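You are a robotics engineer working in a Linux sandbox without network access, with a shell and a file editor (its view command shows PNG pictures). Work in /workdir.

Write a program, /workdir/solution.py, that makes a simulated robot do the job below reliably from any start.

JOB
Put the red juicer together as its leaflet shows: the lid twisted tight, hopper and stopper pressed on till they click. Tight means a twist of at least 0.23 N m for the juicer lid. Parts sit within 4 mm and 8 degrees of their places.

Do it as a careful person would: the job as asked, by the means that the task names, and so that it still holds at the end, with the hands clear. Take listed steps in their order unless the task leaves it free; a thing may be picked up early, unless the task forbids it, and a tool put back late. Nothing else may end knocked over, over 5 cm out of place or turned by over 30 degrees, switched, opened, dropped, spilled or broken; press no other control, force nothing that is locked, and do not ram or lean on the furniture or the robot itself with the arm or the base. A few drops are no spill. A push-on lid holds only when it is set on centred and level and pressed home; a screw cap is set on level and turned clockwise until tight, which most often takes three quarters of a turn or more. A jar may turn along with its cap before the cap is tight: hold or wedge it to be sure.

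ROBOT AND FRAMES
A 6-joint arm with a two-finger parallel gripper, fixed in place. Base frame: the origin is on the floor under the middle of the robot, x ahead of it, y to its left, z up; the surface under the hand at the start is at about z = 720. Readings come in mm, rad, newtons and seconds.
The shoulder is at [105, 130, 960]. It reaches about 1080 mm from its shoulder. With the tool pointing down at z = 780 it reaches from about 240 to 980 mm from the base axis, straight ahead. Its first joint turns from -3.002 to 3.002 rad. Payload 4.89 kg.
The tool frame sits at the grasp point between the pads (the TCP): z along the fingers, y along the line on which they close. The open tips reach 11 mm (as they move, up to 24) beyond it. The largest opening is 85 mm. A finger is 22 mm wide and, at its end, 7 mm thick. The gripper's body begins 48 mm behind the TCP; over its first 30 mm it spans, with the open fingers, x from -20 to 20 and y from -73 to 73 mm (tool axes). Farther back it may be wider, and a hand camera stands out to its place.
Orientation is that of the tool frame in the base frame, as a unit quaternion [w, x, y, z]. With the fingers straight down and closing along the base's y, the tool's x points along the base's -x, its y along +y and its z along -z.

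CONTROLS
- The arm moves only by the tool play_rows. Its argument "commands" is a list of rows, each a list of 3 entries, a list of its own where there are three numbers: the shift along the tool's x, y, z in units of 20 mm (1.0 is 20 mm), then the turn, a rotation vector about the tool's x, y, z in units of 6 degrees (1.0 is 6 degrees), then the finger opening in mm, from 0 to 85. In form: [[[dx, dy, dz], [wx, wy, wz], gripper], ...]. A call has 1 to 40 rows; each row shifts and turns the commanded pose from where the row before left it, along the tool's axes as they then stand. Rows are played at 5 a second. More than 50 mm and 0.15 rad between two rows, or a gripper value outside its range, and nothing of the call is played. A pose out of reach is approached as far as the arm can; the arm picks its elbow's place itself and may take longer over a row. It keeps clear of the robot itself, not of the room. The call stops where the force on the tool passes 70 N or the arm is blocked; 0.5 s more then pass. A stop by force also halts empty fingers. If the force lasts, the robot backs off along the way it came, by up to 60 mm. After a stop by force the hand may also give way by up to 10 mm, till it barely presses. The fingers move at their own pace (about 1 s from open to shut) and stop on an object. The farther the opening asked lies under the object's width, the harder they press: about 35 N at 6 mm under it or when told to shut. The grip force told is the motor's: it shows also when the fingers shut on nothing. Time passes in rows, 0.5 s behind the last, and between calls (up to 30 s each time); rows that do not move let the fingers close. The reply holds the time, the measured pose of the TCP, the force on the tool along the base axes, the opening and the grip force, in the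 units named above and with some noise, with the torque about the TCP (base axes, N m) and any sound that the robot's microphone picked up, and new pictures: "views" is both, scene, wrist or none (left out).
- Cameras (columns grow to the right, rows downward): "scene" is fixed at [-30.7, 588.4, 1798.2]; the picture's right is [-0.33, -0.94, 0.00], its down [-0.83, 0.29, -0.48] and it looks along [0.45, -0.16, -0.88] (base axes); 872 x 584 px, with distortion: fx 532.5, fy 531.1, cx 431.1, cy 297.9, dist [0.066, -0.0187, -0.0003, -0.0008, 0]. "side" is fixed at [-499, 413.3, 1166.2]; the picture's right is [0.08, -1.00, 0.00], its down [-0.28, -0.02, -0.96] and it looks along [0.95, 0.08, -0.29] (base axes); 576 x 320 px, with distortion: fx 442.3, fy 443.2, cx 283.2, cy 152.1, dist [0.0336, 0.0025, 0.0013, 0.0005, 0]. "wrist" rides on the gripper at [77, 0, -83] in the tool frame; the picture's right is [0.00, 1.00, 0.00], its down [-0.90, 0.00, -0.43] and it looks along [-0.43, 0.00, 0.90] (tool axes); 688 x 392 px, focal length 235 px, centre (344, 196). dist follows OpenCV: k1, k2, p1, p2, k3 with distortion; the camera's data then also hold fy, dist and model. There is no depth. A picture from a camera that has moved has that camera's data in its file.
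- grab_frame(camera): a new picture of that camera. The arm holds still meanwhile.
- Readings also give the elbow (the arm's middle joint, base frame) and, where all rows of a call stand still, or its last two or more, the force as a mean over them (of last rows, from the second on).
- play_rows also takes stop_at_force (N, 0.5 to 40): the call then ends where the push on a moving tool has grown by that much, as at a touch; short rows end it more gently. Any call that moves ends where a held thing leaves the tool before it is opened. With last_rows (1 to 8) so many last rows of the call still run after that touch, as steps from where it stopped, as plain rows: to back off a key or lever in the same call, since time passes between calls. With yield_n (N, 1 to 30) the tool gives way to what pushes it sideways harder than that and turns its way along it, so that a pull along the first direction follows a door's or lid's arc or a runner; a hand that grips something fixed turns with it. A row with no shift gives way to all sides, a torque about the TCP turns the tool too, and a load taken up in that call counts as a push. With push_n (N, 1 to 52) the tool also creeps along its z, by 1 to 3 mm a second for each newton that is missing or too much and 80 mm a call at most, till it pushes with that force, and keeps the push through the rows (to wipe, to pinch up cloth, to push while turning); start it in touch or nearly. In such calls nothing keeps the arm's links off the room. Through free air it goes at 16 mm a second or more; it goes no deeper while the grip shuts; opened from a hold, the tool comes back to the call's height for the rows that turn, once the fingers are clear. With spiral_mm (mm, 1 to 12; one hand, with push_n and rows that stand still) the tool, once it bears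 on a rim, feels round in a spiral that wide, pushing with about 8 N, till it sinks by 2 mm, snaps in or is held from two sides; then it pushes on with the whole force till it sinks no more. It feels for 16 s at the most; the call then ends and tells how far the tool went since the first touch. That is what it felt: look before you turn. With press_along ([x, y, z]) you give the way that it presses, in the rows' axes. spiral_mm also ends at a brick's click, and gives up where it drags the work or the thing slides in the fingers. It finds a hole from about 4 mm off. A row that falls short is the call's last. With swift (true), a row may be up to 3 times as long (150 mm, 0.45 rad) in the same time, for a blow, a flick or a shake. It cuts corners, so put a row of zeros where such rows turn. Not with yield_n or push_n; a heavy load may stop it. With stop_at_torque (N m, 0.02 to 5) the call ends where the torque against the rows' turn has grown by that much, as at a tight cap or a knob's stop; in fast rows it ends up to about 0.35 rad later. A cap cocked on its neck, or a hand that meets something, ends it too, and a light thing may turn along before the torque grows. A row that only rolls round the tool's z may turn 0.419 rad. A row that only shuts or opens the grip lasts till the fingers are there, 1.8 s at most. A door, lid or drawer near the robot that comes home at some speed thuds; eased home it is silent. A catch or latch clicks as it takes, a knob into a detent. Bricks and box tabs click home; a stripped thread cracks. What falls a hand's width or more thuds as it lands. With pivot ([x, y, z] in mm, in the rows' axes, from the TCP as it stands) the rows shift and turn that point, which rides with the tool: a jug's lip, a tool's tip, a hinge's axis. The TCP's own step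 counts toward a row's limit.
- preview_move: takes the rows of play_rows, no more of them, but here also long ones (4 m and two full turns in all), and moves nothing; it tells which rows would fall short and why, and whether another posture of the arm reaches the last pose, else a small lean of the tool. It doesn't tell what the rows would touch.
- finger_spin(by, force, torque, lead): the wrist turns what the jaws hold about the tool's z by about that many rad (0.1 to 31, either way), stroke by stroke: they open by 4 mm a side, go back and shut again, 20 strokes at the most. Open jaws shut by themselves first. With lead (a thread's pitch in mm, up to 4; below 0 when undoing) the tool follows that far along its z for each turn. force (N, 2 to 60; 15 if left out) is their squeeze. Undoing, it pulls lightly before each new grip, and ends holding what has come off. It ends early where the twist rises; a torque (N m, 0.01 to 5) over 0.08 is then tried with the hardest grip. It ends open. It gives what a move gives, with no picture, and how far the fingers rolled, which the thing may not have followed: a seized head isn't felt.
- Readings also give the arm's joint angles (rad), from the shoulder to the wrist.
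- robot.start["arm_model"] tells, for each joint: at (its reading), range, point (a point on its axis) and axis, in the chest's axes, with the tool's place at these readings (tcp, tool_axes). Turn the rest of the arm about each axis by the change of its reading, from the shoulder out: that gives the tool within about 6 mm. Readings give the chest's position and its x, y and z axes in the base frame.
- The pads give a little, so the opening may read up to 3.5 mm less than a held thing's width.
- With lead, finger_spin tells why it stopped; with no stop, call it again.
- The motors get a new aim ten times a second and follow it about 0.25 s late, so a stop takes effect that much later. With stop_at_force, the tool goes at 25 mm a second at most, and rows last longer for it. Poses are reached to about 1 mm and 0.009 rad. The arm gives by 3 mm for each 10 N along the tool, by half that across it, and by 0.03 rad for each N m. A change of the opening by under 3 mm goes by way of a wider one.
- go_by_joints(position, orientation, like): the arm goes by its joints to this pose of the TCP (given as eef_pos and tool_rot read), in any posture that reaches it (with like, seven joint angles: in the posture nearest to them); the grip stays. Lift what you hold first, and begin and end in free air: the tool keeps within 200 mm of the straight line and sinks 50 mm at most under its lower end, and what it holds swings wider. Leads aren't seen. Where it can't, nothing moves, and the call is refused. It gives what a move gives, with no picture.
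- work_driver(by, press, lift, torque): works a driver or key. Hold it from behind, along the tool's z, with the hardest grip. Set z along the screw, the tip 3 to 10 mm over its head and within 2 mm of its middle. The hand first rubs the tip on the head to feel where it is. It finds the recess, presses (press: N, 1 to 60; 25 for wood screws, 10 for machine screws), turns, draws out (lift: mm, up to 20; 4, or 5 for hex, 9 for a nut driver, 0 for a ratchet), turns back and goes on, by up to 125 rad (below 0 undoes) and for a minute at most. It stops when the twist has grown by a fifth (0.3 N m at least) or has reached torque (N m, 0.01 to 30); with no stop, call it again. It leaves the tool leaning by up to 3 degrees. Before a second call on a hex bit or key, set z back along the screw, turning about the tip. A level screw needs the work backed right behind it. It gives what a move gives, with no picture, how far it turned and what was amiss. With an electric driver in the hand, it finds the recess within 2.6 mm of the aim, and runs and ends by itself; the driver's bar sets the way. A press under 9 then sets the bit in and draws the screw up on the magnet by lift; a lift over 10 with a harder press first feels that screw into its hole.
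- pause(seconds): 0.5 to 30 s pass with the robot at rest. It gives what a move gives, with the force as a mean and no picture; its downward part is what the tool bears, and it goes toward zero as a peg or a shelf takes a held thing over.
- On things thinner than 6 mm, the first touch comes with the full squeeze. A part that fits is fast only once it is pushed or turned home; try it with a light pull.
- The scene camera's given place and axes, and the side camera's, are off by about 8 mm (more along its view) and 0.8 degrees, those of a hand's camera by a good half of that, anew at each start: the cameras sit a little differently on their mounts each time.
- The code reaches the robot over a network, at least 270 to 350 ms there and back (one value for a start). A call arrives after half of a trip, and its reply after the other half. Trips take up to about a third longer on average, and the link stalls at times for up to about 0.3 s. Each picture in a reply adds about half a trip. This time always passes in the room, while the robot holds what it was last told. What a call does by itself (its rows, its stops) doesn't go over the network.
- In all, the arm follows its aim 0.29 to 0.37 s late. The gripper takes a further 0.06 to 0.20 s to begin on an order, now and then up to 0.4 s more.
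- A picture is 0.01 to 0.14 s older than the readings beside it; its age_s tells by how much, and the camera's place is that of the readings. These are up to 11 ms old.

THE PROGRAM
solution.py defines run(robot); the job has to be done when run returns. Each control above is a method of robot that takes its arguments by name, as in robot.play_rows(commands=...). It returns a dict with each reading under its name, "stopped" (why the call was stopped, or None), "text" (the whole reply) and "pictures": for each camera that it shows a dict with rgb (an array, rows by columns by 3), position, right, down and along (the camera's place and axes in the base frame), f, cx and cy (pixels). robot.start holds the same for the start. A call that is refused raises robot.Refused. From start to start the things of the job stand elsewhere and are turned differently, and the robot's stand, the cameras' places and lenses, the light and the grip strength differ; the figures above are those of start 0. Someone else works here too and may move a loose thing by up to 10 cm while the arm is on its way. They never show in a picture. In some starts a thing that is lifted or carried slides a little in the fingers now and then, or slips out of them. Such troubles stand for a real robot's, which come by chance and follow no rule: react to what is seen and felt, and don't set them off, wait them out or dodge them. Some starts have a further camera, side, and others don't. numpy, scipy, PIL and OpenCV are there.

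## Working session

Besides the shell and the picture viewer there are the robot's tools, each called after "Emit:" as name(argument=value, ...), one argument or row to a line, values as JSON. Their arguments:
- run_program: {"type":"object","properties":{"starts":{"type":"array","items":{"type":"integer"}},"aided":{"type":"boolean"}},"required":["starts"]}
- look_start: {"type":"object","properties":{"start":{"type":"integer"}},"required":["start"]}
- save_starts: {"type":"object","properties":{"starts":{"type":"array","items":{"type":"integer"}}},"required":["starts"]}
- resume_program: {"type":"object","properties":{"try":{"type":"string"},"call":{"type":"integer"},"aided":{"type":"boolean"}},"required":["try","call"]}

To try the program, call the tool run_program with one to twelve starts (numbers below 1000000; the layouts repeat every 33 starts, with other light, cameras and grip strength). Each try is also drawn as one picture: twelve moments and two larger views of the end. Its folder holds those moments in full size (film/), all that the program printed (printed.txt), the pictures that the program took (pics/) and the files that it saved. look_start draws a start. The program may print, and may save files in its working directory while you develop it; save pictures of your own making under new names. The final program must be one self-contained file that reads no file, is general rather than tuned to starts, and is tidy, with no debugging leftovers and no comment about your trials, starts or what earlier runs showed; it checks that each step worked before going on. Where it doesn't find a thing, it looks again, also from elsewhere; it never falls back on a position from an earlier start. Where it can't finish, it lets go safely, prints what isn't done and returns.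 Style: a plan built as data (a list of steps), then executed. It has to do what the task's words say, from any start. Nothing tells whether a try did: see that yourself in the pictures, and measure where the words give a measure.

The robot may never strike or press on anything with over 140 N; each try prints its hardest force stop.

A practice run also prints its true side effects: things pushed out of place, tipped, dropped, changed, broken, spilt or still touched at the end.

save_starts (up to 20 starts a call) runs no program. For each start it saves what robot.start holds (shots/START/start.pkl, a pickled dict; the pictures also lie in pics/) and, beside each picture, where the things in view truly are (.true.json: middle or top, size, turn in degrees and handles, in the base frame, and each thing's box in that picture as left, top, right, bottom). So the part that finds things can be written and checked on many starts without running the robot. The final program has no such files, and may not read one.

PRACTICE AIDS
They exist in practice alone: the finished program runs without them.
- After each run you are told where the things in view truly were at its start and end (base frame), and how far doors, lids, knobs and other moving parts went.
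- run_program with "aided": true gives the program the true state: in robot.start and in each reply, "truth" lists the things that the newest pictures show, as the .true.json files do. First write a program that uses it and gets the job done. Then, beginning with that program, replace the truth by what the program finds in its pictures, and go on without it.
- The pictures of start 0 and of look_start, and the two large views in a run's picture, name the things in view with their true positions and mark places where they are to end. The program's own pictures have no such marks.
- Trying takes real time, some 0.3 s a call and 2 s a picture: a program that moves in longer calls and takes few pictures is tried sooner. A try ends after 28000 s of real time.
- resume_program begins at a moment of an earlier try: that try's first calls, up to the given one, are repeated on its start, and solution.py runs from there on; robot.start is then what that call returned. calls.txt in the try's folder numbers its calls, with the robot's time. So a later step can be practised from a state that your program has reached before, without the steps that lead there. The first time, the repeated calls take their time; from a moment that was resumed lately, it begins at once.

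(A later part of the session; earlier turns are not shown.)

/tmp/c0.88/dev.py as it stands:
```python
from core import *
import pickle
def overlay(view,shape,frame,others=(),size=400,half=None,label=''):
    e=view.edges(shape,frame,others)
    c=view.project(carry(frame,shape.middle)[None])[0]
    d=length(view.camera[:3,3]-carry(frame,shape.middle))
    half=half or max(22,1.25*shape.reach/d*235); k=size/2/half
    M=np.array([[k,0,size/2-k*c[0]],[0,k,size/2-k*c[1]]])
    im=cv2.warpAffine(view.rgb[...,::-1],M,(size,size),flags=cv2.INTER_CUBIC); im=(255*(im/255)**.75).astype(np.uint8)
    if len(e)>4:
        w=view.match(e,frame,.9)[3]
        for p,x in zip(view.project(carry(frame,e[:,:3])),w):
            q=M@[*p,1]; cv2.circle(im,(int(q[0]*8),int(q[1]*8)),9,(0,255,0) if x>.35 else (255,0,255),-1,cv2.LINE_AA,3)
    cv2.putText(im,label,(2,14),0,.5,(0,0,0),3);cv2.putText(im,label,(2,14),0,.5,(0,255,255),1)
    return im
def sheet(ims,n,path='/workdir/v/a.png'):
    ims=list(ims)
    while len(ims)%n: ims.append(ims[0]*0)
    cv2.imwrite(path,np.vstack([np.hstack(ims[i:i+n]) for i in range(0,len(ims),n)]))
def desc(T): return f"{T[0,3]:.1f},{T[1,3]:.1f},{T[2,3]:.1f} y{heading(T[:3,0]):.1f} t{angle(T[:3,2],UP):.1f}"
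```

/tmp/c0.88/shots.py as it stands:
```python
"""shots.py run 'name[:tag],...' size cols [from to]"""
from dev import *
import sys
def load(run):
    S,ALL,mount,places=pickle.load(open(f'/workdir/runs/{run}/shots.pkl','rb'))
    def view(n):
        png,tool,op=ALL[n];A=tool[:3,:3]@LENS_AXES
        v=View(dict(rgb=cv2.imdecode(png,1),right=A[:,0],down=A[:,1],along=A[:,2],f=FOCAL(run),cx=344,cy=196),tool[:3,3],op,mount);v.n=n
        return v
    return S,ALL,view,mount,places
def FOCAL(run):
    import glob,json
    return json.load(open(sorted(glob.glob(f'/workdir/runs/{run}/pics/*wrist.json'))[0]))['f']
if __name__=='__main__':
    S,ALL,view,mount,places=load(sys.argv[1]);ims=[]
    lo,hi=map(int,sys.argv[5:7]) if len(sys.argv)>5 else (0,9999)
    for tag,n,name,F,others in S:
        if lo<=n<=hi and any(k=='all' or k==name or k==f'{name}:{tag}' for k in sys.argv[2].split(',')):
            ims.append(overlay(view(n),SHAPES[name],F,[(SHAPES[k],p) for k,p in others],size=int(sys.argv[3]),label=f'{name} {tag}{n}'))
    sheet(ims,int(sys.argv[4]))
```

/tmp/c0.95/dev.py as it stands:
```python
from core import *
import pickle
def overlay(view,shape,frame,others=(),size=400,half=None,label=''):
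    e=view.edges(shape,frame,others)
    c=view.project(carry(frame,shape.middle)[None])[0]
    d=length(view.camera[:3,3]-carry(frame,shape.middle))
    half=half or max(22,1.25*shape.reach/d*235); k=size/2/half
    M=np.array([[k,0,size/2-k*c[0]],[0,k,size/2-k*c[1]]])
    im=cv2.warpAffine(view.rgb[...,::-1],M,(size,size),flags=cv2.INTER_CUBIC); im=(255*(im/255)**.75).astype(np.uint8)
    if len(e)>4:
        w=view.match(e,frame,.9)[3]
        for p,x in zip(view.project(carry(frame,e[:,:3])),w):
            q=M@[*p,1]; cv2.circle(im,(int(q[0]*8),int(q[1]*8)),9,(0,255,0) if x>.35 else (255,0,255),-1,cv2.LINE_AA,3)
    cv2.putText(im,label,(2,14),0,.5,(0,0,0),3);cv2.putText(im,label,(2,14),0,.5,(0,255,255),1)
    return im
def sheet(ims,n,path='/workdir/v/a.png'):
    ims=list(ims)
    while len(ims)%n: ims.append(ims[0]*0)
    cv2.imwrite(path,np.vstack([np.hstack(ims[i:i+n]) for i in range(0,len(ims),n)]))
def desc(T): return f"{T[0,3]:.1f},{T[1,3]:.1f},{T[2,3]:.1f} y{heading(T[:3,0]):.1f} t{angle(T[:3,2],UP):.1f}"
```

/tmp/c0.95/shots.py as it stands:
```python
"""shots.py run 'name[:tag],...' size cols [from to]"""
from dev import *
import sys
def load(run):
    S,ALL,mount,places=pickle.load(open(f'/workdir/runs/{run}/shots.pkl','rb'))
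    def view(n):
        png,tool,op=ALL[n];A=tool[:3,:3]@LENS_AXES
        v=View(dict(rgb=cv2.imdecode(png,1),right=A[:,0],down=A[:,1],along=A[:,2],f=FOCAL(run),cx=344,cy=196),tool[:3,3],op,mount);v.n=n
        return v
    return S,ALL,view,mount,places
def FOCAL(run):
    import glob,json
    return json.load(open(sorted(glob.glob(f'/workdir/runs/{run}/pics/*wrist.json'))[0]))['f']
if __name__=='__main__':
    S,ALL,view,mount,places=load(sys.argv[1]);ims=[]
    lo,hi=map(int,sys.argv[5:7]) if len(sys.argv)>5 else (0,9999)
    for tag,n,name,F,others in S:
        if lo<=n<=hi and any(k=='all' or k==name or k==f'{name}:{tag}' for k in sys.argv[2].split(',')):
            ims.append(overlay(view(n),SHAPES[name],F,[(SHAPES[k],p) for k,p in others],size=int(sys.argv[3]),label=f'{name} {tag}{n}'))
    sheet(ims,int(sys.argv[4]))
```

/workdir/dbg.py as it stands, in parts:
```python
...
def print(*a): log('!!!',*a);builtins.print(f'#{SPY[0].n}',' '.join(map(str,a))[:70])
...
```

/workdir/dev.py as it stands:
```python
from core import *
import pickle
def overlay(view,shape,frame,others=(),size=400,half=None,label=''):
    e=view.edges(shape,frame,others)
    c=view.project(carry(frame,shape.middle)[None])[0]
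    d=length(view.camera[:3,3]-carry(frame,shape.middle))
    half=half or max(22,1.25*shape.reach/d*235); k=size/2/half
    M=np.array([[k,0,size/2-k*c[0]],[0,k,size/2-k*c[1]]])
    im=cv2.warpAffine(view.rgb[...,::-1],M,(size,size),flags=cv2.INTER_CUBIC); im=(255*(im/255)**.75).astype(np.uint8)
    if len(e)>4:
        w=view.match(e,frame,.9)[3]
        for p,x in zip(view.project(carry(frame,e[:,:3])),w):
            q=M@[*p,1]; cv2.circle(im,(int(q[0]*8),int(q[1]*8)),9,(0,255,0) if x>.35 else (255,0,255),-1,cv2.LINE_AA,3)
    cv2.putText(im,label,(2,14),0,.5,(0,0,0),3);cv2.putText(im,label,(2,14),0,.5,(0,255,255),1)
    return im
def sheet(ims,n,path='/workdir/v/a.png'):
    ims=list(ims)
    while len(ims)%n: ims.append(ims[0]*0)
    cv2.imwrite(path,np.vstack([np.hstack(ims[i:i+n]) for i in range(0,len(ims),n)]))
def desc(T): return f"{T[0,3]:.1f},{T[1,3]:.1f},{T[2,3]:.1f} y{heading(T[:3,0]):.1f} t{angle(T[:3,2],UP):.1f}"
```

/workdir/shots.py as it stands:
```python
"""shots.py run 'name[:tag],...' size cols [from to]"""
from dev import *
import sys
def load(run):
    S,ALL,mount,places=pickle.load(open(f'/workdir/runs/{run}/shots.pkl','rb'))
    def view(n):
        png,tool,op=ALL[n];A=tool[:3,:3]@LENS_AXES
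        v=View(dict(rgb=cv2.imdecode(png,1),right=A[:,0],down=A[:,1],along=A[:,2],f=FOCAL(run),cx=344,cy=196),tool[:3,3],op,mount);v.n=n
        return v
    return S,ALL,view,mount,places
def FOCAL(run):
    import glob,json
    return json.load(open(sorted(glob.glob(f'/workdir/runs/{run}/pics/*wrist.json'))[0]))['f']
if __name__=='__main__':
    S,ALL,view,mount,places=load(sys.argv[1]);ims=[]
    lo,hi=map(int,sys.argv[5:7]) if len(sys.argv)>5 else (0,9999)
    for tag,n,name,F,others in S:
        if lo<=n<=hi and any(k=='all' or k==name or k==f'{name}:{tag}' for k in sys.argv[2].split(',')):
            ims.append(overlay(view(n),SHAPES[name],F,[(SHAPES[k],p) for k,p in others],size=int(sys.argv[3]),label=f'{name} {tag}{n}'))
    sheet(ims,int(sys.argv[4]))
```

Emit:
run_program(
  starts=[100,109,110,111,112,113,114,115,116,117,118,119],
)

```text
start 100: the program did not end by itself; ended at 572 s after 100 calls; force stops 0; side effects: none; picture: runs/020_start100/film.png
truly, at the start (base frame, mm): juice jug middle [610.0, 198.0, 770.0], turned -168.0 degrees; pulp cup middle [800.0, 293.0, 772.0], turned -137.0 degrees; froth sieve middle [384.0, 419.0, 736.0], turned -129.0 degrees; juicer bowl middle [344.0, 841.0, 762.0], turned 140.0 degrees; hub seal middle [700.0, 591.0, 733.0], turned -9.0 degrees; wiper frame middle [92.0, 803.0, 754.0], turned -23.0 degrees; strainer cone middle [721.0, 390.0, 765.0], turned 161.0 degrees; juicer auger middle [275.0, 532.0, 759.0], turned -91.0 degrees; food pusher middle [437.0, 283.0, 764.0], turned -8.0 degrees; juicer lid middle [243.0, 691.0, 770.0], turned 140.0 degrees; feed hopper middle [948.0, 371.0, 747.0], turned -115.0 degrees; drip stopper middle [525.0, 733.0, 739.0], turned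 32.0 degrees
truly, at the end (base frame, mm): juice jug middle [610.0, 198.0, 770.0], turned -168.0 degrees; pulp cup middle [455.0, 658.0, 782.0], turned 134.0 degrees; froth sieve middle [384.0, 419.0, 736.0], turned -130.0 degrees; juicer bowl middle [344.0, 841.0, 762.0], turned 140.0 degrees; hub seal middle [700.0, 591.0, 733.0], turned -9.0 degrees; wiper frame middle [92.0, 803.0, 754.0], turned -23.0 degrees; strainer cone middle [721.0, 390.0, 765.0], turned 161.0 degrees; juicer auger middle [275.0, 532.0, 759.0], turned -90.0 degrees; food pusher middle [437.0, 283.0, 764.0], turned -8.0 degrees; juicer lid middle [243.0, 691.0, 770.0], turned 140.0 degrees; feed hopper middle [948.0, 371.0, 747.0], turned -115.0 degrees; drip stopper middle [549.0, 309.0, 739.0], turned 77.0 degrees; juicer leaflet middle [497.0, 960.0, 853.0], turned -45.0 degrees
#51 aside stopper

start 109: the program ran to its end; ended at 1991 s after 392 calls; force stops 0; side effects: none; picture: runs/020_start109/film.png
truly, at the start (base frame, mm): juice jug middle [568.0, 190.0, 768.0], turned -175.0 degrees; pulp cup middle [763.0, 125.0, 772.0], turned 133.0 degrees; froth sieve middle [385.0, 462.0, 739.0], turned 48.0 degrees; juicer bowl middle [435.0, 771.0, 762.0], turned -45.0 degrees; hub seal middle [714.0, 642.0, 725.0], turned 157.0 degrees; wiper frame middle [234.0, 853.0, 754.0], turned 23.0 degrees; strainer cone middle [708.0, 258.0, 765.0], turned 120.0 degrees; juicer auger middle [472.0, 297.0, 754.0], turned -106.0 degrees; food pusher middle [544.0, 381.0, 772.0], turned 138.0 degrees; juicer lid middle [301.0, 668.0, 770.0], turned -174.0 degrees; feed hopper middle [858.0, 474.0, 746.0], turned -82.0 degrees; drip stopper middle [322.0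, 492.0, 731.0], turned 158.0 degrees
truly, at the end (base frame, mm): juice jug middle [687.0, 426.0, 782.0], turned 135.0 degrees; pulp cup middle [525.0, 589.0, 782.0], turned 135.0 degrees; froth sieve middle [687.0, 427.0, 825.0], turned -45.0 degrees; juicer bowl middle [608.0, 506.0, 897.0], turned -45.0 degrees; hub seal middle [607.0, 507.0, 873.0], turned 160.0 degrees; wiper frame middle [607.0, 506.0, 894.0], turned 23.0 degrees; strainer cone middle [608.0, 508.0, 905.0], turned 122.0 degrees; juicer auger middle [430.0, 264.0, 749.0], turned -123.0 degrees; food pusher middle [544.0, 381.0, 772.0], turned 138.0 degrees; juicer lid middle [301.0, 668.0, 770.0], turned -174.0 degrees; feed hopper middle [858.0, 474.0, 746.0], turned -82.0 degrees; drip stopper middle [322.0, 492.0, 731.0], turned 158.0 degrees
truly, parts that move: door lever turns from 0 (shut) to 40 (open) degrees: -0 at the start, -0 to -0 on the way, -0 at the end
#19 aside hub seal
#150 the auger has slipped out
#193 the auger is nowhere to be seen
#233 the auger is nowhere to be seen
#272 the auger is nowhere to be seen
#311 the auger is nowhere to be seen
#351 the auger is nowhere to be seen
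#390 the auger is nowhere to be seen
#391 Giving up: the auger is nowhere to be seen.
#392 Not done: auger, lid, hopper, pusher, stopper

start 110: the program ran to its end; ended at 866 s after 242 calls; force stops 0; side effects: none; picture: runs/020_start110/film.png
truly, at the start (base frame, mm): juice jug middle [735.0, 47.0, 772.0], turned -35.0 degrees; pulp cup middle [779.0, 160.0, 772.0], turned -117.0 degrees; froth sieve middle [547.0, 94.0, 731.0], turned 133.0 degrees; juicer bowl middle [435.0, 701.0, 762.0], turned -45.0 degrees; hub seal middle [448.0, 307.0, 732.0], turned 128.0 degrees; wiper frame middle [214.0, 627.0, 754.0], turned 40.0 degrees; strainer cone middle [920.0, 448.0, 757.0], turned 96.0 degrees; juicer auger middle [333.0, 399.0, 759.0], turned -129.0 degrees; food pusher middle [773.0, 556.0, 741.0], turned -36.0 degrees; juicer lid middle [345.0, 564.0, 770.0], turned -45.0 degrees; feed hopper middle [963.0, 188.0, 750.0], turned 56.0 degrees; drip stopper middle [581.0, 206.0, 739.0], turned -148.0 degrees; packing ring middle [582.0, 271.0, 733.0], turned 135.0 degrees; juicer base middle [607.0, 437.0, 815.0], turned -45.0 degrees; oak board middle [575.0, 419.0, 724.0], turned -45.0 degrees
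truly, at the end (base frame, mm): juice jug middle [688.0, 354.0, 782.0], turned -44.0 degrees; pulp cup middle [527.0, 518.0, 782.0], turned 135.0 degrees; froth sieve middle [689.0, 355.0, 825.0], turned -43.0 degrees; juicer bowl middle [608.0, 435.0, 897.0], turned -44.0 degrees; hub seal middle [607.0, 437.0, 873.0], turned 127.0 degrees; wiper frame middle [608.0, 436.0, 894.0], turned 42.0 degrees; strainer cone middle [607.0, 438.0, 905.0], turned 101.0 degrees; juicer auger middle [607.0, 437.0, 912.0], turned -153.0 degrees; food pusher middle [607.0, 438.0, 1003.0], turned -31.0 degrees; juicer lid middle [607.0, 437.0, 962.0], turned -133.0 degrees; feed hopper middle [607.0, 437.0, 1012.0], turned 55.0 degrees; drip stopper middle [676.0, 370.0, 886.0], turned -57.0 degrees
#19 aside pusher
#242 The juicer is put together.

start 111: the program ran to its end; ended at 855 s after 234 calls; force stops 0; side effects: none; picture: runs/020_start111/film.png
truly, at the start (base frame, mm): juice jug middle [796.0, 380.0, 772.0], turned -41.0 degrees; pulp cup middle [706.0, 181.0, 772.0], turned -171.0 degrees; froth sieve middle [498.0, 301.0, 736.0], turned 74.0 degrees; juicer bowl middle [400.0, 807.0, 762.0], turned -45.0 degrees; hub seal middle [385.0, 559.0, 733.0], turned -97.0 degrees; wiper frame middle [152.0, 711.0, 754.0], turned 40.0 degrees; strainer cone middle [855.0, 482.0, 762.0], turned -40.0 degrees; juicer auger middle [363.0, 416.0, 754.0], turned -73.0 degrees; food pusher middle [316.0, 515.0, 772.0], turned 152.0 degrees; juicer lid middle [310.0, 670.0, 770.0], turned -45.0 degrees; feed hopper middle [1008.0, 321.0, 746.0], turned 15.0 degrees; drip stopper middle [748.0, 505.0, 739.0], turned 68.0 degrees; packing ring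 middle [547.0, 377.0, 733.0], turned 135.0 degrees; juicer base middle [571.0, 543.0, 815.0], turned -45.0 degrees
truly, at the end (base frame, mm): juice jug middle [654.0, 463.0, 782.0], turned -45.0 degrees; pulp cup middle [490.0, 623.0, 782.0], turned 135.0 degrees; froth sieve middle [654.0, 463.0, 825.0], turned 135.0 degrees; juicer bowl middle [573.0, 541.0, 897.0], turned -44.0 degrees; hub seal middle [571.0, 542.0, 873.0], turned -83.0 degrees; wiper frame middle [570.0, 543.0, 894.0], turned 42.0 degrees; strainer cone middle [571.0, 542.0, 905.0], turned -46.0 degrees; juicer auger middle [571.0, 543.0, 912.0], turned -96.0 degrees; food pusher middle [572.0, 542.0, 1003.0], turned 153.0 degrees; juicer lid middle [572.0, 543.0, 961.0], turned -150.0 degrees; feed hopper middle [572.0, 543.0, 1012.0], turned 16.0 degrees; drip stopper middle [641.0, 476.0, 886.0], turned 69.0 degrees
#54 the arm was stopped on its way (stopped in row 22: the held thing left
#234 The juicer is put together.

start 112: the program ran to its end; ended at 1795 s after 323 calls; force stops 2, the hardest at 83 N; side effects: none; picture: runs/020_start112/film.png
truly, at the start (base frame, mm): juice jug middle [725.0, 232.0, 772.0], turned -90.0 degrees; pulp cup middle [866.0, 114.0, 772.0], turned -134.0 degrees; froth sieve middle [714.0, 88.0, 739.0], turned 131.0 degrees; juicer bowl middle [400.0, 736.0, 762.0], turned -45.0 degrees; hub seal middle [398.0, 378.0, 733.0], turned -134.0 degrees; wiper frame middle [178.0, 771.0, 754.0], turned -130.0 degrees; strainer cone middle [808.0, 334.0, 765.0], turned -45.0 degrees; juicer auger middle [429.0, 310.0, 759.0], turned 53.0 degrees; food pusher middle [323.0, 664.0, 772.0], turned -14.0 degrees; juicer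 lid middle [233.0, 526.0, 770.0], turned 48.0 degrees; feed hopper middle [945.0, 253.0, 750.0], turned 145.0 degrees; drip stopper middle [305.0, 457.0, 739.0], turned -122.0 degrees; juicer base middle [571.0, 472.0, 815.0], turned -45.0 degrees; oak board middle [540.0, 455.0, 724.0], turned -45.0 degrees
truly, at the end (base frame, mm): juice jug middle [653.0, 391.0, 782.0], turned 135.0 degrees; pulp cup middle [490.0, 553.0, 782.0], turned 135.0 degrees; froth sieve middle [652.0, 392.0, 825.0], turned 134.0 degrees; juicer bowl middle [572.0, 472.0, 897.0], turned -45.0 degrees; hub seal middle [570.0, 473.0, 873.0], turned -133.0 degrees; wiper frame middle [570.0, 474.0, 894.0], turned -129.0 degrees; strainer cone middle [308.0, 620.0, 765.0], turned -175.0 degrees; juicer auger middle [428.0, 310.0, 759.0], turned 54.0 degrees; food pusher middle [404.0, 821.0, 749.0], turned 42.0 degrees; juicer lid middle [229.0, 522.0, 770.0], turned 48.0 degrees; feed hopper middle [945.0, 253.0, 750.0], turned 145.0 degrees; drip stopper middle [305.0, 457.0, 739.0], turned -122.0 degrees
truly, parts that move: door lever turns from 0 (shut) to 40 (open) degrees: -0 at the start, -0 to -0 on the way, -0 at the end
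#111 the arm was stopped on its way (stopped in row 17: the held thing left
#139 FORCE [4.2, -7.5, 24.8]
#140 the arm was stopped on its way (stopped in row 5: the force on the too
#165 the arm was stopped on its way (stopped in row 7: the force on the too
#204 the strainer is nowhere to be seen
#243 the strainer is nowhere to be seen
#282 the strainer is nowhere to be seen
#321 the strainer is nowhere to be seen
#322 Giving up: the strainer is nowhere to be seen.
#323 Not done: strainer, auger, lid, hopper, pusher, stopper

start 113: the program ran to its end; ended at 845 s after 227 calls; force stops 0; side effects: none; picture: runs/020_start113/film.png
truly, at the start (base frame, mm): juice jug middle [431.0, 422.0, 772.0], turned -101.0 degrees; pulp cup middle [878.0, 319.0, 772.0], turned 35.0 degrees; froth sieve middle [512.0, 177.0, 731.0], turned 146.0 degrees; juicer bowl middle [400.0, 736.0, 762.0], turned -45.0 degrees; hub seal middle [654.0, 630.0, 725.0], turned -70.0 degrees; wiper frame middle [186.0, 800.0, 754.0], turned -39.0 degrees; strainer cone middle [795.0, 460.0, 763.0], turned -137.0 degrees; juicer auger middle [174.0, 638.0, 762.0], turned 89.0 degrees; food pusher middle [246.0, 435.0, 764.0], turned -115.0 degrees; juicer lid middle [310.0, 600.0, 770.0], turned -45.0 degrees; feed hopper middle [936.0, 216.0, 750.0], turned -57.0 degrees; drip stopper middle [702.0, 172.0, 739.0], turned 17.0 degrees
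truly, at the end (base frame, mm): juice jug middle [652.0, 392.0, 782.0], turned 135.0 degrees; pulp cup middle [489.0, 553.0, 782.0], turned -46.0 degrees; froth sieve middle [653.0, 392.0, 825.0], turned 135.0 degrees; juicer bowl middle [573.0, 470.0, 897.0], turned -45.0 degrees; hub seal middle [571.0, 472.0, 873.0], turned -66.0 degrees; wiper frame middle [570.0, 471.0, 894.0], turned -37.0 degrees; strainer cone middle [572.0, 471.0, 905.0], turned -135.0 degrees; juicer auger middle [571.0, 472.0, 912.0], turned 66.0 degrees; food pusher middle [571.0, 471.0, 1003.0], turned -116.0 degrees; juicer lid middle [571.0, 472.0, 961.0], turned -135.0 degrees; feed hopper middle [571.0, 472.0, 1012.0], turned -57.0 degrees; drip stopper middle [640.0, 404.0, 886.0], turned 107.0 degrees
truly, parts that move: brown box left bottom flap turns from 90 (shut) to 0 (open) degrees: 0 at the start, 0 to 0 on the way, 0 at the end; brown box back bottom flap turns from 90 (shut) to 0 (open) degrees: 0 at the start, 0 to 0 on the way, 0 at the end
#227 The juicer is put together.

start 114: the program ran to its end; ended at 903 s after 263 calls; force stops 0; side effects: none; picture: runs/020_start114/film.png
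truly, at the start (base frame, mm): juice jug middle [862.0, 488.0, 769.0], turned 65.0 degrees; pulp cup middle [859.0, 108.0, 772.0], turned -82.0 degrees; froth sieve middle [731.0, 144.0, 739.0], turned 18.0 degrees; juicer bowl middle [470.0, 736.0, 762.0], turned -45.0 degrees; hub seal middle [503.0, 211.0, 725.0], turned -180.0 degrees; wiper frame middle [260.0, 782.0, 754.0], turned -49.0 degrees; strainer cone middle [829.0, 281.0, 765.0], turned 16.0 degrees; juicer auger middle [409.0, 430.0, 762.0], turned 117.0 degrees; food pusher middle [713.0, 573.0, 772.0], turned 121.0 degrees; juicer lid middle [361.0, 624.0, 770.0], turned -48.0 degrees; feed hopper middle [1045.0, 252.0, 750.0], turned 53.0 degrees; drip stopper middle [590.0, 339.0, 739.0], turned 116.0 degrees; juicer base middle [642.0, 472.0, 815.0], turned -45.0 degrees
truly, at the end (base frame, mm): juice jug middle [722.0, 391.0, 782.0], turned 135.0 degrees; pulp cup middle [561.0, 554.0, 782.0], turned 136.0 degrees; froth sieve middle [722.0, 391.0, 825.0], turned 134.0 degrees; juicer bowl middle [644.0, 471.0, 897.0], turned -44.0 degrees; hub seal middle [642.0, 472.0, 873.0], turned -166.0 degrees; wiper frame middle [643.0, 472.0, 894.0], turned -45.0 degrees; strainer cone middle [642.0, 472.0, 905.0], turned 15.0 degrees; juicer auger middle [642.0, 472.0, 912.0], turned 84.0 degrees; food pusher middle [642.0, 472.0, 1003.0], turned 120.0 degrees; juicer lid middle [642.0, 472.0, 961.0], turned -137.0 degrees; feed hopper middle [642.0, 472.0, 1012.0], turned 50.0 degrees; drip stopper middle [711.0, 406.0, 886.0], turned 131.0 degrees
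#17 aside pusher
#263 The juicer is put together.

start 115: the program ran to its end; ended at 768 s after 218 calls; force stops 0; side effects: none; picture: runs/020_start115/film.png
truly, at the start (base frame, mm): juice jug middle [742.0, 586.0, 770.0], turned 117.0 degrees; pulp cup middle [675.0, 221.0, 772.0], turned -72.0 degrees; froth sieve middle [731.0, 428.0, 739.0], turned 166.0 degrees; juicer bowl middle [364.0, 842.0, 762.0], turned -45.0 degrees; hub seal middle [237.0, 488.0, 725.0], turned 95.0 degrees; wiper frame middle [122.0, 878.0, 754.0], turned 31.0 degrees; strainer cone middle [943.0, 429.0, 757.0], turned -137.0 degrees; juicer auger middle [284.0, 418.0, 754.0], turned 94.0 degrees; food pusher middle [444.0, 434.0, 772.0], turned 102.0 degrees; juicer lid middle [175.0, 669.0, 770.0], turned 173.0 degrees; feed hopper middle [847.0, 320.0, 750.0], turned -123.0 degrees; drip stopper middle [405.0, 364.0, 731.0], turned -138.0 degrees
truly, at the end (base frame, mm): juice jug middle [617.0, 496.0, 782.0], turned 135.0 degrees; pulp cup middle [455.0, 661.0, 782.0], turned 135.0 degrees; froth sieve middle [617.0, 497.0, 825.0], turned -45.0 degrees; juicer bowl middle [538.0, 577.0, 897.0], turned -45.0 degrees; hub seal middle [537.0, 578.0, 873.0], turned 95.0 degrees; wiper frame middle [536.0, 577.0, 894.0], turned 29.0 degrees; strainer cone middle [536.0, 578.0, 905.0], turned -134.0 degrees; juicer auger middle [536.0, 579.0, 912.0], turned 84.0 degrees; food pusher middle [536.0, 577.0, 1003.0], turned 118.0 degrees; juicer lid middle [536.0, 578.0, 961.0], turned 84.0 degrees; feed hopper middle [536.0, 578.0, 1012.0], turned -106.0 degrees; drip stopper middle [604.0, 510.0, 886.0], turned -78.0 degrees
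#218 The juicer is put together.

start 116: the program ran to its end; ended at 756 s after 218 calls; force stops 0; side effects: none; picture: runs/020_start116/film.png
truly, at the start (base frame, mm): juice jug middle [723.0, 328.0, 772.0], turned 73.0 degrees; pulp cup middle [802.0, 119.0, 772.0], turned -172.0 degrees; froth sieve middle [553.0, 211.0, 739.0], turned -44.0 degrees; juicer bowl middle [364.0, 771.0, 762.0], turned -45.0 degrees; hub seal middle [307.0, 428.0, 729.0], turned -80.0 degrees; wiper frame middle [82.0, 773.0, 753.0], turned -170.0 degrees; strainer cone middle [737.0, 548.0, 761.0], turned 99.0 degrees; juicer auger middle [199.0, 469.0, 754.0], turned 87.0 degrees; food pusher middle [462.0, 378.0, 772.0], turned 58.0 degrees; juicer lid middle [274.0, 635.0, 770.0], turned -45.0 degrees; feed hopper middle [967.0, 292.0, 747.0], turned -91.0 degrees; drip stopper middle [829.0, 433.0, 731.0], turned 163.0 degrees; packing ring middle [511.0, 342.0, 733.0], turned 135.0 degrees
truly, at the end (base frame, mm): juice jug middle [616.0, 426.0, 782.0], turned -45.0 degrees; pulp cup middle [455.0, 588.0, 782.0], turned 135.0 degrees; froth sieve middle [617.0, 425.0, 825.0], turned -45.0 degrees; juicer bowl middle [537.0, 506.0, 897.0], turned -46.0 degrees; hub seal middle [536.0, 508.0, 873.0], turned -81.0 degrees; wiper frame middle [536.0, 508.0, 894.0], turned -170.0 degrees; strainer cone middle [536.0, 508.0, 905.0], turned 99.0 degrees; juicer auger middle [536.0, 508.0, 912.0], turned 81.0 degrees; food pusher middle [535.0, 507.0, 1003.0], turned 58.0 degrees; juicer lid middle [536.0, 508.0, 961.0], turned -137.0 degrees; feed hopper middle [536.0, 508.0, 1012.0], turned -92.0 degrees; drip stopper middle [603.0,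 439.0, 886.0], turned -121.0 degrees
#218 The juicer is put together.

start 117: the program ran to its end; ended at 957 s after 271 calls; force stops 0; side effects: none; picture: runs/020_start117/film.png
truly, at the start (base frame, mm): juice jug middle [672.0, 153.0, 772.0], turned -93.0 degrees; pulp cup middle [818.0, 42.0, 772.0], turned -140.0 degrees; froth sieve middle [481.0, 167.0, 731.0], turned 43.0 degrees; juicer bowl middle [435.0, 701.0, 762.0], turned -45.0 degrees; hub seal middle [771.0, 286.0, 733.0], turned -175.0 degrees; wiper frame middle [204.0, 712.0, 754.0], turned 41.0 degrees; strainer cone middle [901.0, 352.0, 763.0], turned 130.0 degrees; juicer auger middle [430.0, 239.0, 754.0], turned 162.0 degrees; food pusher middle [695.0, 514.0, 772.0], turned -121.0 degrees; juicer lid middle [284.0, 477.0, 770.0], turned -53.0 degrees; feed hopper middle [991.0, 228.0, 750.0], turned 95.0 degrees; drip stopper middle [402.0, 318.0, 731.0], turned -165.0 degrees; packing ring middle [582.0, 271.0, 733.0], turned 135.0 degrees
truly, at the end (base frame, mm): juice jug middle [687.0, 355.0, 782.0], turned 135.0 degrees; pulp cup middle [525.0, 518.0, 782.0], turned 135.0 degrees; froth sieve middle [687.0, 357.0, 825.0], turned -44.0 degrees; juicer bowl middle [608.0, 436.0, 897.0], turned -44.0 degrees; hub seal middle [607.0, 437.0, 873.0], turned -161.0 degrees; wiper frame middle [607.0, 438.0, 894.0], turned 48.0 degrees; strainer cone middle [607.0, 437.0, 905.0], turned 133.0 degrees; juicer auger middle [607.0, 437.0, 912.0], turned 128.0 degrees; food pusher middle [607.0, 438.0, 1003.0], turned -121.0 degrees; juicer lid middle [606.0, 437.0, 962.0], turned -140.0 degrees; feed hopper middle [606.0, 437.0, 1012.0], turned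 94.0 degrees; drip stopper middle [675.0, 370.0, 886.0], turned -89.0 degrees
#73 the bowl has slipped out
#83 the bowl has slipped out
#157 the arm was stopped on its way (stopped in row 10: the held thing left
#228 there is no clear way for the hand
#271 The juicer is put together.

start 118: the program ran to its end; ended at 767 s after 216 calls; force stops 0; side effects: none; picture: runs/020_start118/film.png
truly, at the start (base frame, mm): juice jug middle [649.0, 342.0, 772.0], turned -24.0 degrees; pulp cup middle [725.0, 263.0, 772.0], turned 53.0 degrees; froth sieve middle [532.0, 292.0, 739.0], turned -45.0 degrees; juicer bowl middle [306.0, 788.0, 762.0], turned 148.0 degrees; hub seal middle [694.0, 419.0, 733.0], turned -76.0 degrees; wiper frame middle [42.0, 780.0, 754.0], turned -162.0 degrees; strainer cone middle [598.0, 168.0, 765.0], turned 137.0 degrees; juicer auger middle [370.0, 364.0, 759.0], turned -59.0 degrees; food pusher middle [629.0, 651.0, 764.0], turned 89.0 degrees; juicer lid middle [254.0, 479.0, 769.0], turned -4.0 degrees; feed hopper middle [892.0, 264.0, 750.0], turned -74.0 degrees; drip stopper middle [416.0, 445.0, 739.0], turned 40.0 degrees; packing ring middle [476.0, 377.0, 733.0], turned 135.0 degrees
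truly, at the end (base frame, mm): juice jug middle [582.0, 461.0, 782.0], turned -45.0 degrees; pulp cup middle [420.0, 625.0, 782.0], turned -45.0 degrees; froth sieve middle [582.0, 462.0, 825.0], turned -45.0 degrees; juicer bowl middle [501.0, 542.0, 897.0], turned -44.0 degrees; hub seal middle [499.0, 543.0, 873.0], turned -78.0 degrees; wiper frame middle [501.0, 544.0, 894.0], turned -162.0 degrees; strainer cone middle [500.0, 543.0, 905.0], turned 139.0 degrees; juicer auger middle [500.0, 543.0, 912.0], turned -51.0 degrees; food pusher middle [500.0, 544.0, 1003.0], turned 105.0 degrees; juicer lid middle [500.0, 544.0, 961.0], turned -93.0 degrees; feed hopper middle [500.0, 544.0, 1012.0], turned -58.0 degrees; drip stopper middle [569.0, 477.0, 886.0], turned 101.0 degrees
#216 The juicer is put together.

start 119: the program ran to its end; ended at 921 s after 244 calls; force stops 0; side effects: none; picture: runs/020_start119/film.png
truly, at the start (base frame, mm): juice jug middle [878.0, 250.0, 772.0], turned 138.0 degrees; pulp cup middle [885.0, 511.0, 770.0], turned -85.0 degrees; froth sieve middle [750.0, 241.0, 739.0], turned -46.0 degrees; juicer bowl middle [506.0, 771.0, 762.0], turned -45.0 degrees; hub seal middle [616.0, 254.0, 725.0], turned -160.0 degrees; wiper frame middle [298.0, 721.0, 754.0], turned 55.0 degrees; strainer cone middle [938.0, 115.0, 765.0], turned -124.0 degrees; juicer auger middle [436.0, 467.0, 762.0], turned -135.0 degrees; food pusher middle [329.0, 476.0, 741.0], turned -36.0 degrees; juicer lid middle [416.0, 635.0, 770.0], turned -45.0 degrees; feed hopper middle [948.0, 387.0, 750.0], turned 32.0 degrees; drip stopper middle [728.0, 593.0, 739.0], turned 174.0 degrees
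truly, at the end (base frame, mm): juice jug middle [759.0, 427.0, 782.0], turned 135.0 degrees; pulp cup middle [596.0, 590.0, 782.0], turned 135.0 degrees; froth sieve middle [758.0, 428.0, 825.0], turned -45.0 degrees; juicer bowl middle [679.0, 506.0, 897.0], turned -44.0 degrees; hub seal middle [678.0, 507.0, 873.0], turned -160.0 degrees; wiper frame middle [677.0, 508.0, 894.0], turned 56.0 degrees; strainer cone middle [678.0, 507.0, 905.0], turned -122.0 degrees; juicer auger middle [677.0, 508.0, 912.0], turned -156.0 degrees; food pusher middle [678.0, 507.0, 1003.0], turned 102.0 degrees; juicer lid middle [678.0, 507.0, 961.0], turned -134.0 degrees; feed hopper middle [678.0, 507.0, 1012.0], turned 32.0 degrees; drip stopper middle [746.0, 440.0, 886.0], turned -80.0 degrees
#19 aside stopper
#79 the bowl is no longer where it was
#244 The juicer is put together.
```

```bash
cd /workdir; cat runs/020_start100/printed.txt | tail; ls -la runs/020_start100; tail -25 runs/020_start100/log.txt | cut -c1-220; tail -3 runs/020_start100/calls.txt | cut -c1-300
```

```text
#51 aside stopper
total 1744
drwxr-xr-x   4 agent agent    4096 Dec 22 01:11 .
drwxr-xr-x 127 agent agent    4096 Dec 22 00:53 ..
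-rw-r--r--   1 agent agent    2076 Jan  1  1970 calls.txt
drwxr-xr-x   2 agent agent    4096 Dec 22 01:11 film
-rw-r--r--   1 agent agent 1638853 Jan  1  1970 film.png
-rw-r--r--   1 agent agent    8622 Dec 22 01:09 log.txt
drwxr-xr-x   2 agent agent   12288 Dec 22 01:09 pics
-rw-r--r--   1 agent agent      18 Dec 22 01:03 printed.txt
-rw-r--r--   1 agent agent   94817 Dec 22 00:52 solution.py
search_round juice jug [ 331. 1031.  755.] 300 False None
  #83 play2P  [299.6,977.7,934.2]F[0.8,0.6,0.5] w85.0
  #84 play34P  [333.0,963.7,934.9]F[0.4,-0.5,0.9] w85.0
search_aloft juice jug [ 331. 1031.  755.] False None
  #85 play24P  [114.9,773.8,958.4]F[0.6,-0.5,0.6] w85.0
  #86 play9P  [321.1,570.1,960.5]F[-0.9,0.0,0.4] w85.0
  #87 play9P  [528.5,366.3,961.7]F[0.1,-0.6,-0.2] w85.0
  #88 play9P  [731.0,155.3,958.7]F[-0.1,0.3,1.0] w85.0
  #89 play28P  [884.4,356.6,957.1]F[-0.5,-0.3,-0.1] w85.0
  #90 play8P  [681.8,549.1,957.3]F[0.2,0.9,0.4] w85.0
  #91 play8P  [483.6,742.7,956.0]F[-1.1,1.4,-0.2] w85.0
  #92 play8P  [287.0,938.8,955.5]F[0.5,0.2,0.5] w85.0
  #93 play3P  [318.2,983.4,931.6]F[0.8,-0.4,-0.1] w85.0
  #94 play11P  [306.3,979.4,931.2]F[-0.7,0.2,-0.2] w85.0
search_round juice jug [ 328. 1029.  764.] 200 True 362.6,998.5,764.6 y87 t86.2
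survey (320, 4, 2) juice jug 362.6,998.5,764.6 y87 t86.2
  #95 play7P  [315.9,981.5,842.9]F[0.7,-0.5,0.6] w85.0
  #96 play33P  [325.9,973.8,839.4]F[0.1,0.1,0.4] w85.0
measure juice jug 362.6,998.5,764.6 y87 t86.2 0.35
search_round juice jug [ 329. 1026.  768.] 180 False 362.6,998.5,764.6 y87 t86.2
  #97 play4P  [351.2,932.7,932.3]F[-0.8,-0.2,0.1] w85.0
  #98 play34P  [271.4,958.6,936.4]F[-0.5,0.7,0.2] w85.0
search_round juice jug [ 329. 1026.  768.] 300 False None
  #99 play2P  [300.9,973.9,931.1]F[0.1,-0.9,0.6] w85.0
  #100 play34P  [334.5,959.5,931.4]F[-0.9,-0.5,-0.4] w85.0
98 557.9 s play_rows
99 564.2 s play_rows
100 572.2 s play_rows
```

```bash
cd /workdir; awk '/===== strainer/{f=1} f' runs/020_start112/log.txt | head -110 | cut -c1-200
```

```text
===== strainer
  #104 play13P  [804.5,342.3,858.8]F[-1.3,-0.4,-0.8] w85.1
  #105 play15P  [798.8,329.5,859.0]F[-1.4,0.2,0.3] w85.1
measure strainer 808.3,334.3,728.2 y-45 t0.0 0.7
pick strainer w13.5 pitch0 roll-4
  #106 play5P  [819.7,288.5,867.3]F[0.2,0.1,-0.5] w32.2
measure strainer 808.2,334.3,728.3 y-45 t0.0 0.73
  #107 play1 stop6 [820.1,288.1,825.6]F[0.2,-0.2,-0.6] w32.2
  #108 play2P stop6 [820.7,288.0,817.3]F[0.1,-0.1,0.1] w32.2
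  #109 play4  [820.7,288.0,817.5]F[0.1,-0.3,-0.1] w13.1
  #110 play3P  [821.0,287.9,852.5]F[-0.2,-1.2,-0.8] w13.1
inhand [0.6,1.3,-0.3]r[0.2,0.3,0.2] at 810.3,334.1,763.1 y-45 t0.2 0.76
  #111 play17P  [588.9,422.2,1049.3]F[0.2,0.1,-0.1] w0.0 stopped in row 17: the held thing left the tool
!!! the arm was stopped on its way (stopped in row 17: the held thing left the tool; the commanded pose is now the measured one)
  #112 play1 stop12 [589.2,421.5,1094.1]F[1.0,-0.2,0.1] w0.0
  #113 play4P  [517.8,454.1,1055.7]F[0.1,0.9,1.0] w64.3
  #114 play17P  [599.0,527.7,1055.6]F[-0.8,-0.5,-0.7] w85.1
search_round strainer [578. 468. 728.] 320 False None
  #115 play2P  [588.4,490.3,1055.9]F[-0.2,-0.4,0.0] w85.1
  #116 play17P  [554.8,464.4,1055.7]F[-0.4,-0.1,-0.5] w85.1
search_aloft strainer [578. 468. 728.] False None
===== strainer
  #117 play13P  [150.2,666.2,958.3]F[-0.6,0.2,0.4] w85.1
  #118 play9P  [354.7,462.6,957.4]F[-0.1,-0.4,0.8] w85.1
  #119 play9P  [562.4,254.9,957.3]F[-0.1,0.5,-0.2] w85.1
  #120 play9P  [765.3,47.3,957.3]F[0.0,-0.3,-0.1] w85.1
  #121 play28P  [920.7,255.6,957.7]F[-0.4,0.9,-0.7] w85.1
  #122 play8P  [717.7,447.5,957.4]F[-0.4,0.6,-0.1] w85.1
  #123 play12P  [517.2,639.3,958.0]F[0.3,-0.5,-0.2] w85.1
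  #124 play8P  [318.8,832.3,958.9]F[0.1,0.6,-0.2] w85.1
  #125 play8P  [542.9,684.5,1028.4]F[0.0,0.1,1.1] w85.1
  #126 play15P  [525.6,678.5,1027.9]F[0.1,0.3,0.3] w85.1
search_round strainer [548. 692. 770.] 200 False None
  #127 play5P  [567.2,722.1,1027.9]F[0.9,0.3,0.4] w85.1
  #128 play24P  [583.5,706.5,1027.3]F[-0.1,-0.4,-0.3] w85.1
search_round strainer [587. 731. 762.] 200 False None
  #129 play7P  [468.0,506.1,1056.2]F[0.1,-0.8,-0.2] w85.1
  #130 play20P  [450.1,518.7,1055.2]F[-0.2,0.4,0.5] w85.1
search_round strainer [460. 515. 759.] 200 False None
survey (320, 4, 2) strainer None
  #131 play21P  [148.7,672.5,957.4]F[0.6,0.4,-0.8] w85.1
  #132 play6P  [274.8,550.1,956.6]F[0.1,-0.1,0.1] w85.1
  #133 play6P  [400.3,425.8,958.6]F[0.1,0.0,-0.5] w85.1
  #134 play6P  [526.5,302.2,956.5]F[0.8,0.2,-0.2] w85.1
  #135 play6P  [650.7,175.6,956.0]F[-1.0,0.2,0.0] w85.1
  #136 play6P  [773.7,49.8,956.7]F[-0.5,0.3,0.6] w85.1
  #137 play5P  [848.3,146.2,956.8]F[-0.2,0.2,-0.3] w85.1
  #138 play6P  [749.5,275.6,956.6]F[0.0,-0.1,0.4] w85.1
  #139 play10P  [626.8,399.7,969.0]F[4.2,-7.5,24.8]T[1.2,0.83,0.04] w86.0
  #140 play10P  [587.7,441.8,1005.9]F[4.2,-6.3,11.0]T[0.15,-0.11,0.03] w81.7 stops so far: 1, the hardest at 83 N stopped in row 5: the force on the tool passed its limit at 83 N (the readings are fro
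!!! the arm was stopped on its way (stopped in row 5: the force on the tool passed its limit at 83 N (the readings are from after the stop); the commanded pose is now the measured one)
  #141 play1 stop12 [600.1,449.0,1043.8]F[0.3,-1.0,0.6] w85.4 stops so far: 1, the hardest at 83 N
===== strainer
  #142 play14P  [150.2,666.7,955.1]F[0.1,-0.3,0.5] w85.4 stops so far: 1, the hardest at 83 N
  #143 play9P  [355.8,462.7,956.4]F[-0.6,-0.8,0.2] w85.4 stops so far: 1, the hardest at 83 N
  #144 play9P  [563.3,257.4,956.4]F[0.1,0.1,0.3] w85.4 stops so far: 1, the hardest at 83 N
  #145 play9P  [767.4,47.8,957.1]F[-0.1,-0.5,0.5] w85.4 stops so far: 1, the hardest at 83 N
  #146 play28P  [921.7,257.9,958.5]F[-0.4,0.0,0.4] w85.4 stops so far: 1, the hardest at 83 N
  #147 play8P  [717.3,450.1,958.0]F[0.2,0.5,-0.3] w85.4 stops so far: 1, the hardest at 83 N
  #148 play12P  [516.2,639.8,957.0]F[0.8,0.4,0.4] w85.4 stops so far: 1, the hardest at 83 N
  #149 play8P  [317.8,833.0,956.9]F[0.1,0.6,-0.9] w85.4 stops so far: 1, the hardest at 83 N
  #150 play8P  [232.3,929.3,859.8]F[0.0,-0.3,0.4] w85.4 stops so far: 1, the hardest at 83 N
  #151 play33P  [244.8,932.1,861.9]F[-0.3,0.7,0.5] w85.4 stops so far: 1, the hardest at 83 N
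search_round strainer [239. 958. 769.] 200 False None
  #152 play12P  [553.9,682.7,1028.7]F[-0.8,0.2,-0.7] w85.4 stops so far: 1, the hardest at 83 N
  #153 play20P  [538.0,698.2,1028.3]F[-0.2,-0.7,-0.4] w85.4 stops so far: 1, the hardest at 83 N
search_round strainer [548. 693. 770.] 200 False None
  #154 play6P  [452.3,522.9,1055.5]F[-0.1,-0.3,0.1] w85.4 stops so far: 1, the hardest at 83 N
  #155 play20P  [466.3,505.9,1055.2]F[0.3,-0.3,0.5] w85.4 stops so far: 1, the hardest at 83 N
search_round strainer [461. 516. 758.] 200 False None
survey (320, 4, 2) strainer None
  #156 play14P  [149.8,672.7,955.5]F[0.5,-0.5,0.1] w85.4 stops so far: 1, the hardest at 83 N
  #157 play6P  [273.9,550.8,956.9]F[-0.1,-0.5,0.9] w85.4 stops so far: 1, the hardest at 83 N
  #158 play6P  [401.2,428.3,956.3]F[0.5,-0.1,-0.1] w85.4 stops so far: 1, the hardest at 83 N
  #159 play6P  [527.4,303.0,957.5]F[0.8,1.2,-0.5] w85.4 stops so far: 1, the hardest at 83 N
  #160 play6P  [652.1,174.9,957.9]F[0.4,-0.3,0.3] w85.4 stops so far: 1, the hardest at 83 N
  #161 play6P  [774.7,50.8,958.8]F[0.6,-0.7,0.1] w85.4 stops so far: 1, the hardest at 83 N
  #162 play5P  [847.9,147.8,958.4]F[-0.2,-0.4,-0.2] w85.4 stops so far: 1, the hardest at 83 N
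  #163 play6P  [749.2,276.6,958.8]F[-0.1,-0.2,0.2] w85.4 stops so far: 1, the hardest at 83 N
  #164 play10P  [627.6,400.4,967.5]F[1.1,-6.4,20.1]T[0.87,0.62,0.13] w85.7 stops so far: 1, the hardest at 83 N
  #165 play10P  [550.9,473.0,1010.8]F[0.4,-8.2,16.9]T[0.45,0.05,-0.03] w77.6 stops so far: 2, the hardest at 83 N stopped in row 7: the force on the tool passed its limit at 70 N (the readings are fro
!!! the arm was stopped on its way (stopped in row 7: the force on the tool passed its limit at 70 N (the readings are from after the stop); the commanded pose is now the measured one)
  #166 play1 stop12 [559.3,484.4,1042.7]F[-0.4,-0.7,-0.4] w85.1 stops so far: 2, the hardest at 83 N
===== strainer
  #167 play13P  [150.8,668.3,956.9]F[1.0,-0.8,-0.1] w85.1 stops so far: 2, the hardest at 83 N
  #168 play9P  [355.5,464.2,957.1]F[-0.1,-0.2,-0.1] w85.1 stops so far: 2, the hardest at 83 N
  #169 play9P  [562.0,256.2,956.6]F[0.5,0.4,0.3] w85.1 stops so far: 2, the hardest at 83 N
  #170 play9P  [766.9,47.2,956.3]F[0.4,-0.2,0.4] w85.1 stops so far: 2, the hardest at 83 N
  #171 play28P  [922.0,258.0,957.6]F[0.3,0.4,-0.2] w85.1 stops so far: 2, the hardest at 83 N
  #172 play8P  [717.4,448.3,956.8]F[-0.2,0.0,0.2] w85.1 stops so far: 2, the hardest at 83 N
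  #173 play12P  [517.6,640.1,957.6]F[0.0,-0.2,-0.6] w85.1 stops so far: 2, the hardest at 83 N
  #174 play8P  [320.1,833.5,958.0]F[0.0,0.6,0.7] w85.1 stops so far: 2, the hardest at 83 N
  #175 play8P  [234.1,930.5,861.6]F[1.1,0.8,-0.1] w85.1 stops so far: 2, the hardest at 83 N
  #176 play33P  [246.1,932.6,863.1]F[-0.1,-0.8,0.2] w85.1 stops so far: 2, the hardest at 83 N
search_round strainer [241. 959. 769.] 200 False None
  #177 play12P  [554.3,681.7,1027.0]F[0.3,0.1,-0.1] w85.1 stops so far: 2, the hardest at 83 N
  #178 play20P  [539.3,697.9,1028.8]F[0.3,-1.2,-0.7] w85.1 stops so far: 2, the hardest at 83 N
search_round strainer [548. 692. 769.] 200 False None
  #179 play6P  [452.0,521.7,1057.1]F[0.1,0.9,0.8] w85.1 stops so far: 2, the hardest at 83 N
  #180 play22P  [469.1,507.7,1057.0]F[0.2,0.3,0.5] w85.1 stops so far: 2, the hardest at 83 N
search_round strainer [462. 517. 758.] 200 False None
survey (320, 4, 2) strainer None
  #181 play15P  [148.6,672.9,958.3]F[-0.4,-0.1,-0.2] w85.1 stops so far: 2, the hardest at 83 N
  #182 play6P  [274.6,552.0,958.5]F[-0.4,-0.6,-0.5] w85.1 stops so far: 2, the hardest at 83 N
  #183 play6P  [401.6,427.6,958.7]F[0.6,-0.6,1.0] w85.1 stops so far: 2, the hardest at 83 N
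  #184 play6P  [528.4,301.8,958.0]F[0.2,-0.7,0.3] w85.1 stops so far: 2, the hardest at 83 N
  #185 play6P  [651.0,176.7,958.0]F[0.0,-0.5,0.6] w85.1 stops so far: 2, the hardest at 83 N
  #186 play6P  [774.7,49.8,958.4]F[-0.1,0.7,-0.4] w85.1 stops so far: 2, the hardest at 83 N
  #187 play5P  [848.9,147.2,958.1]F[-0.5,0.4,0.6] w85.1 stops so far: 2, the hardest at 83 N
  #188 play6P  [751.0,276.8,958.4]F[-1.0,0.0,-0.3] w85.1 stops so far: 2, the hardest at 83 N
```

```bash
cd /workdir; grep -v '^  #' runs/020_start100/log.txt | cut -c1-420; python3 - <<'E'
import cv2,glob,numpy as np
def g(run,n):
    return sorted(glob.glob(f'runs/{run}/pics/*wrist.png'))
L=g('020_start112',0);print(len(L),L[:3],L[-1])
import shots
from dev import *
S,ALL,view,mount,places=shots.load('020_start112')
sheet([view(n).rgb[...,::-1] for n in (111,113,114,115,116,139)],2)
E
```

```text
calibrate True 535.2,584.3,725.4 y135 t0.4 536.1,578.7,727.8 y-45 t0.0 [-4.8,1.7,-1.0]r[0.1,-0.0,-0.0]
search_round wiper frame [ 92. 804. 753.] 200 True 92.2,803.4,726.9 y0 t0.2
search_round juice jug [ 328. 1029.  763.] 200 True 364.0,1001.7,752.8 y87 t87.7
search_round pusher [434. 364. 740.] 200 False None
search_round pusher [891. 430. 737.] 200 False None
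search_round pusher [ 381. 1069.  769.] 200 False None
survey (320, 4, 2) pulp cup 800.4,292.4,727.4 y44 t0.5; juice jug 364.0,1001.7,752.8 y87 t87.7; froth sieve 384.4,420.9,723.9 y51 t8.7; bowl 344.7,840.5,727.5 y-44 t0.3; hub seal 700.3,591.4,727.0 y-45 t0.4; wiper frame 92.2,803.4,726.9 y0 t0.2; strainer 721.5,390.9,726.6 y-45 t0.2; auger 281.0,539.2,725.4 y-45 t14.7; lid 242.7,691.1,727.9 y-45 t0.3; hopper 944.8,367.7,723.0 y-45 t13.4; pusher None; packing ring 511.
search_round pusher [399. 365. 740.] 200 False None
search_round pusher [433. 368. 740.] 200 False None
search_round pusher [553. 220. 750.] 200 True 436.8,284.0,719.0 y-0 t0.6
survey (250, 6, 3) pusher 436.8,284.0,719.0 y-0 t0.6
===== pulp cup
measure stopper 525.4,733.5,727.9 y-45 t0.0 0.59
!!! aside stopper
pick stopper w18.6 pitch0 roll4
measure stopper 524.6,732.8,728.2 y-45 t4.2 0.62
inhand [0.0,0.7,0.5]r[0.4,0.2,-0.3] at 525.6,733.3,762.8 y-45 t3.8 0.45
inhand [-0.0,1.5,-0.6]r[1.8,0.2,-0.3] at 548.3,309.6,743.5 y-0 t1.5 0.54
lower 549.0,309.5,727.8 y0 t0.0 drop 0.0
inhand [-0.1,1.6,-0.9]r[2.0,0.2,-0.3] at 548.1,310.1,726.7 y-0 t0.4 0.47
lowered [-0.9,0.6,-1.2]r[0.1,0.4,-0.1]
measure pulp cup 800.9,293.1,728.4 y43 t0.0 0.61
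pick pulp cup w58 pitch0 roll-31
measure pulp cup 801.0,293.1,728.2 y43 t0.0 0.63
inhand [1.4,0.6,-1.6]r[-0.1,-0.6,-1.3] at 802.3,295.2,761.3 y42 t0.7 0.59
inhand [1.5,0.9,-1.9]r[0.1,-0.8,-1.2] at 455.9,661.1,756.3 y-45 t0.4 0.6
lower 455.0,660.2,737.8 y-45 t0.0 drop 0.0
inhand [1.5,0.8,-2.1]r[0.1,-0.7,-1.3] at 455.1,660.8,741.7 y-45 t0.3 0.56
inhand [1.0,0.8,-1.6]r[0.1,-0.3,-1.7] at 458.0,656.4,736.4 y-47 t1.0 0.53
lowered [4.9,-0.6,-1.5]r[0.2,-1.0,-2.0]
measure pulp cup 453.6,656.5,738.0 y-45 t1.7 0.6
SITS pulp cup True [ 1.6 -2.3  0.2] tilt 1.7 yaw -0.3 click False
SITS pulp cup True [ 1.6 -2.3  0.2] tilt 1.7 yaw -0.3 click False
===== juice jug
measure juice jug 364.0,1001.7,752.8 y87 t87.7 0.34
search_round juice jug [ 331. 1031.  755.] 180 False 364.0,1001.7,752.8 y87 t87.7
search_round juice jug [ 331. 1031.  755.] 300 False None
search_aloft juice jug [ 331. 1031.  755.] False None
search_round juice jug [ 328. 1029.  764.] 200 True 362.6,998.5,764.6 y87 t86.2
survey (320, 4, 2) juice jug 362.6,998.5,764.6 y87 t86.2
measure juice jug 362.6,998.5,764.6 y87 t86.2 0.35
search_round juice jug [ 329. 1026.  768.] 180 False 362.6,998.5,764.6 y87 t86.2
search_round juice jug [ 329. 1026.  768.] 300 False None
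282 ['runs/020_start112/pics/000_wrist.png', 'runs/020_start112/pics/001_wrist.png', 'runs/020_start112/pics/002_wrist.png'] runs/020_start112/pics/373_wrist.png
```

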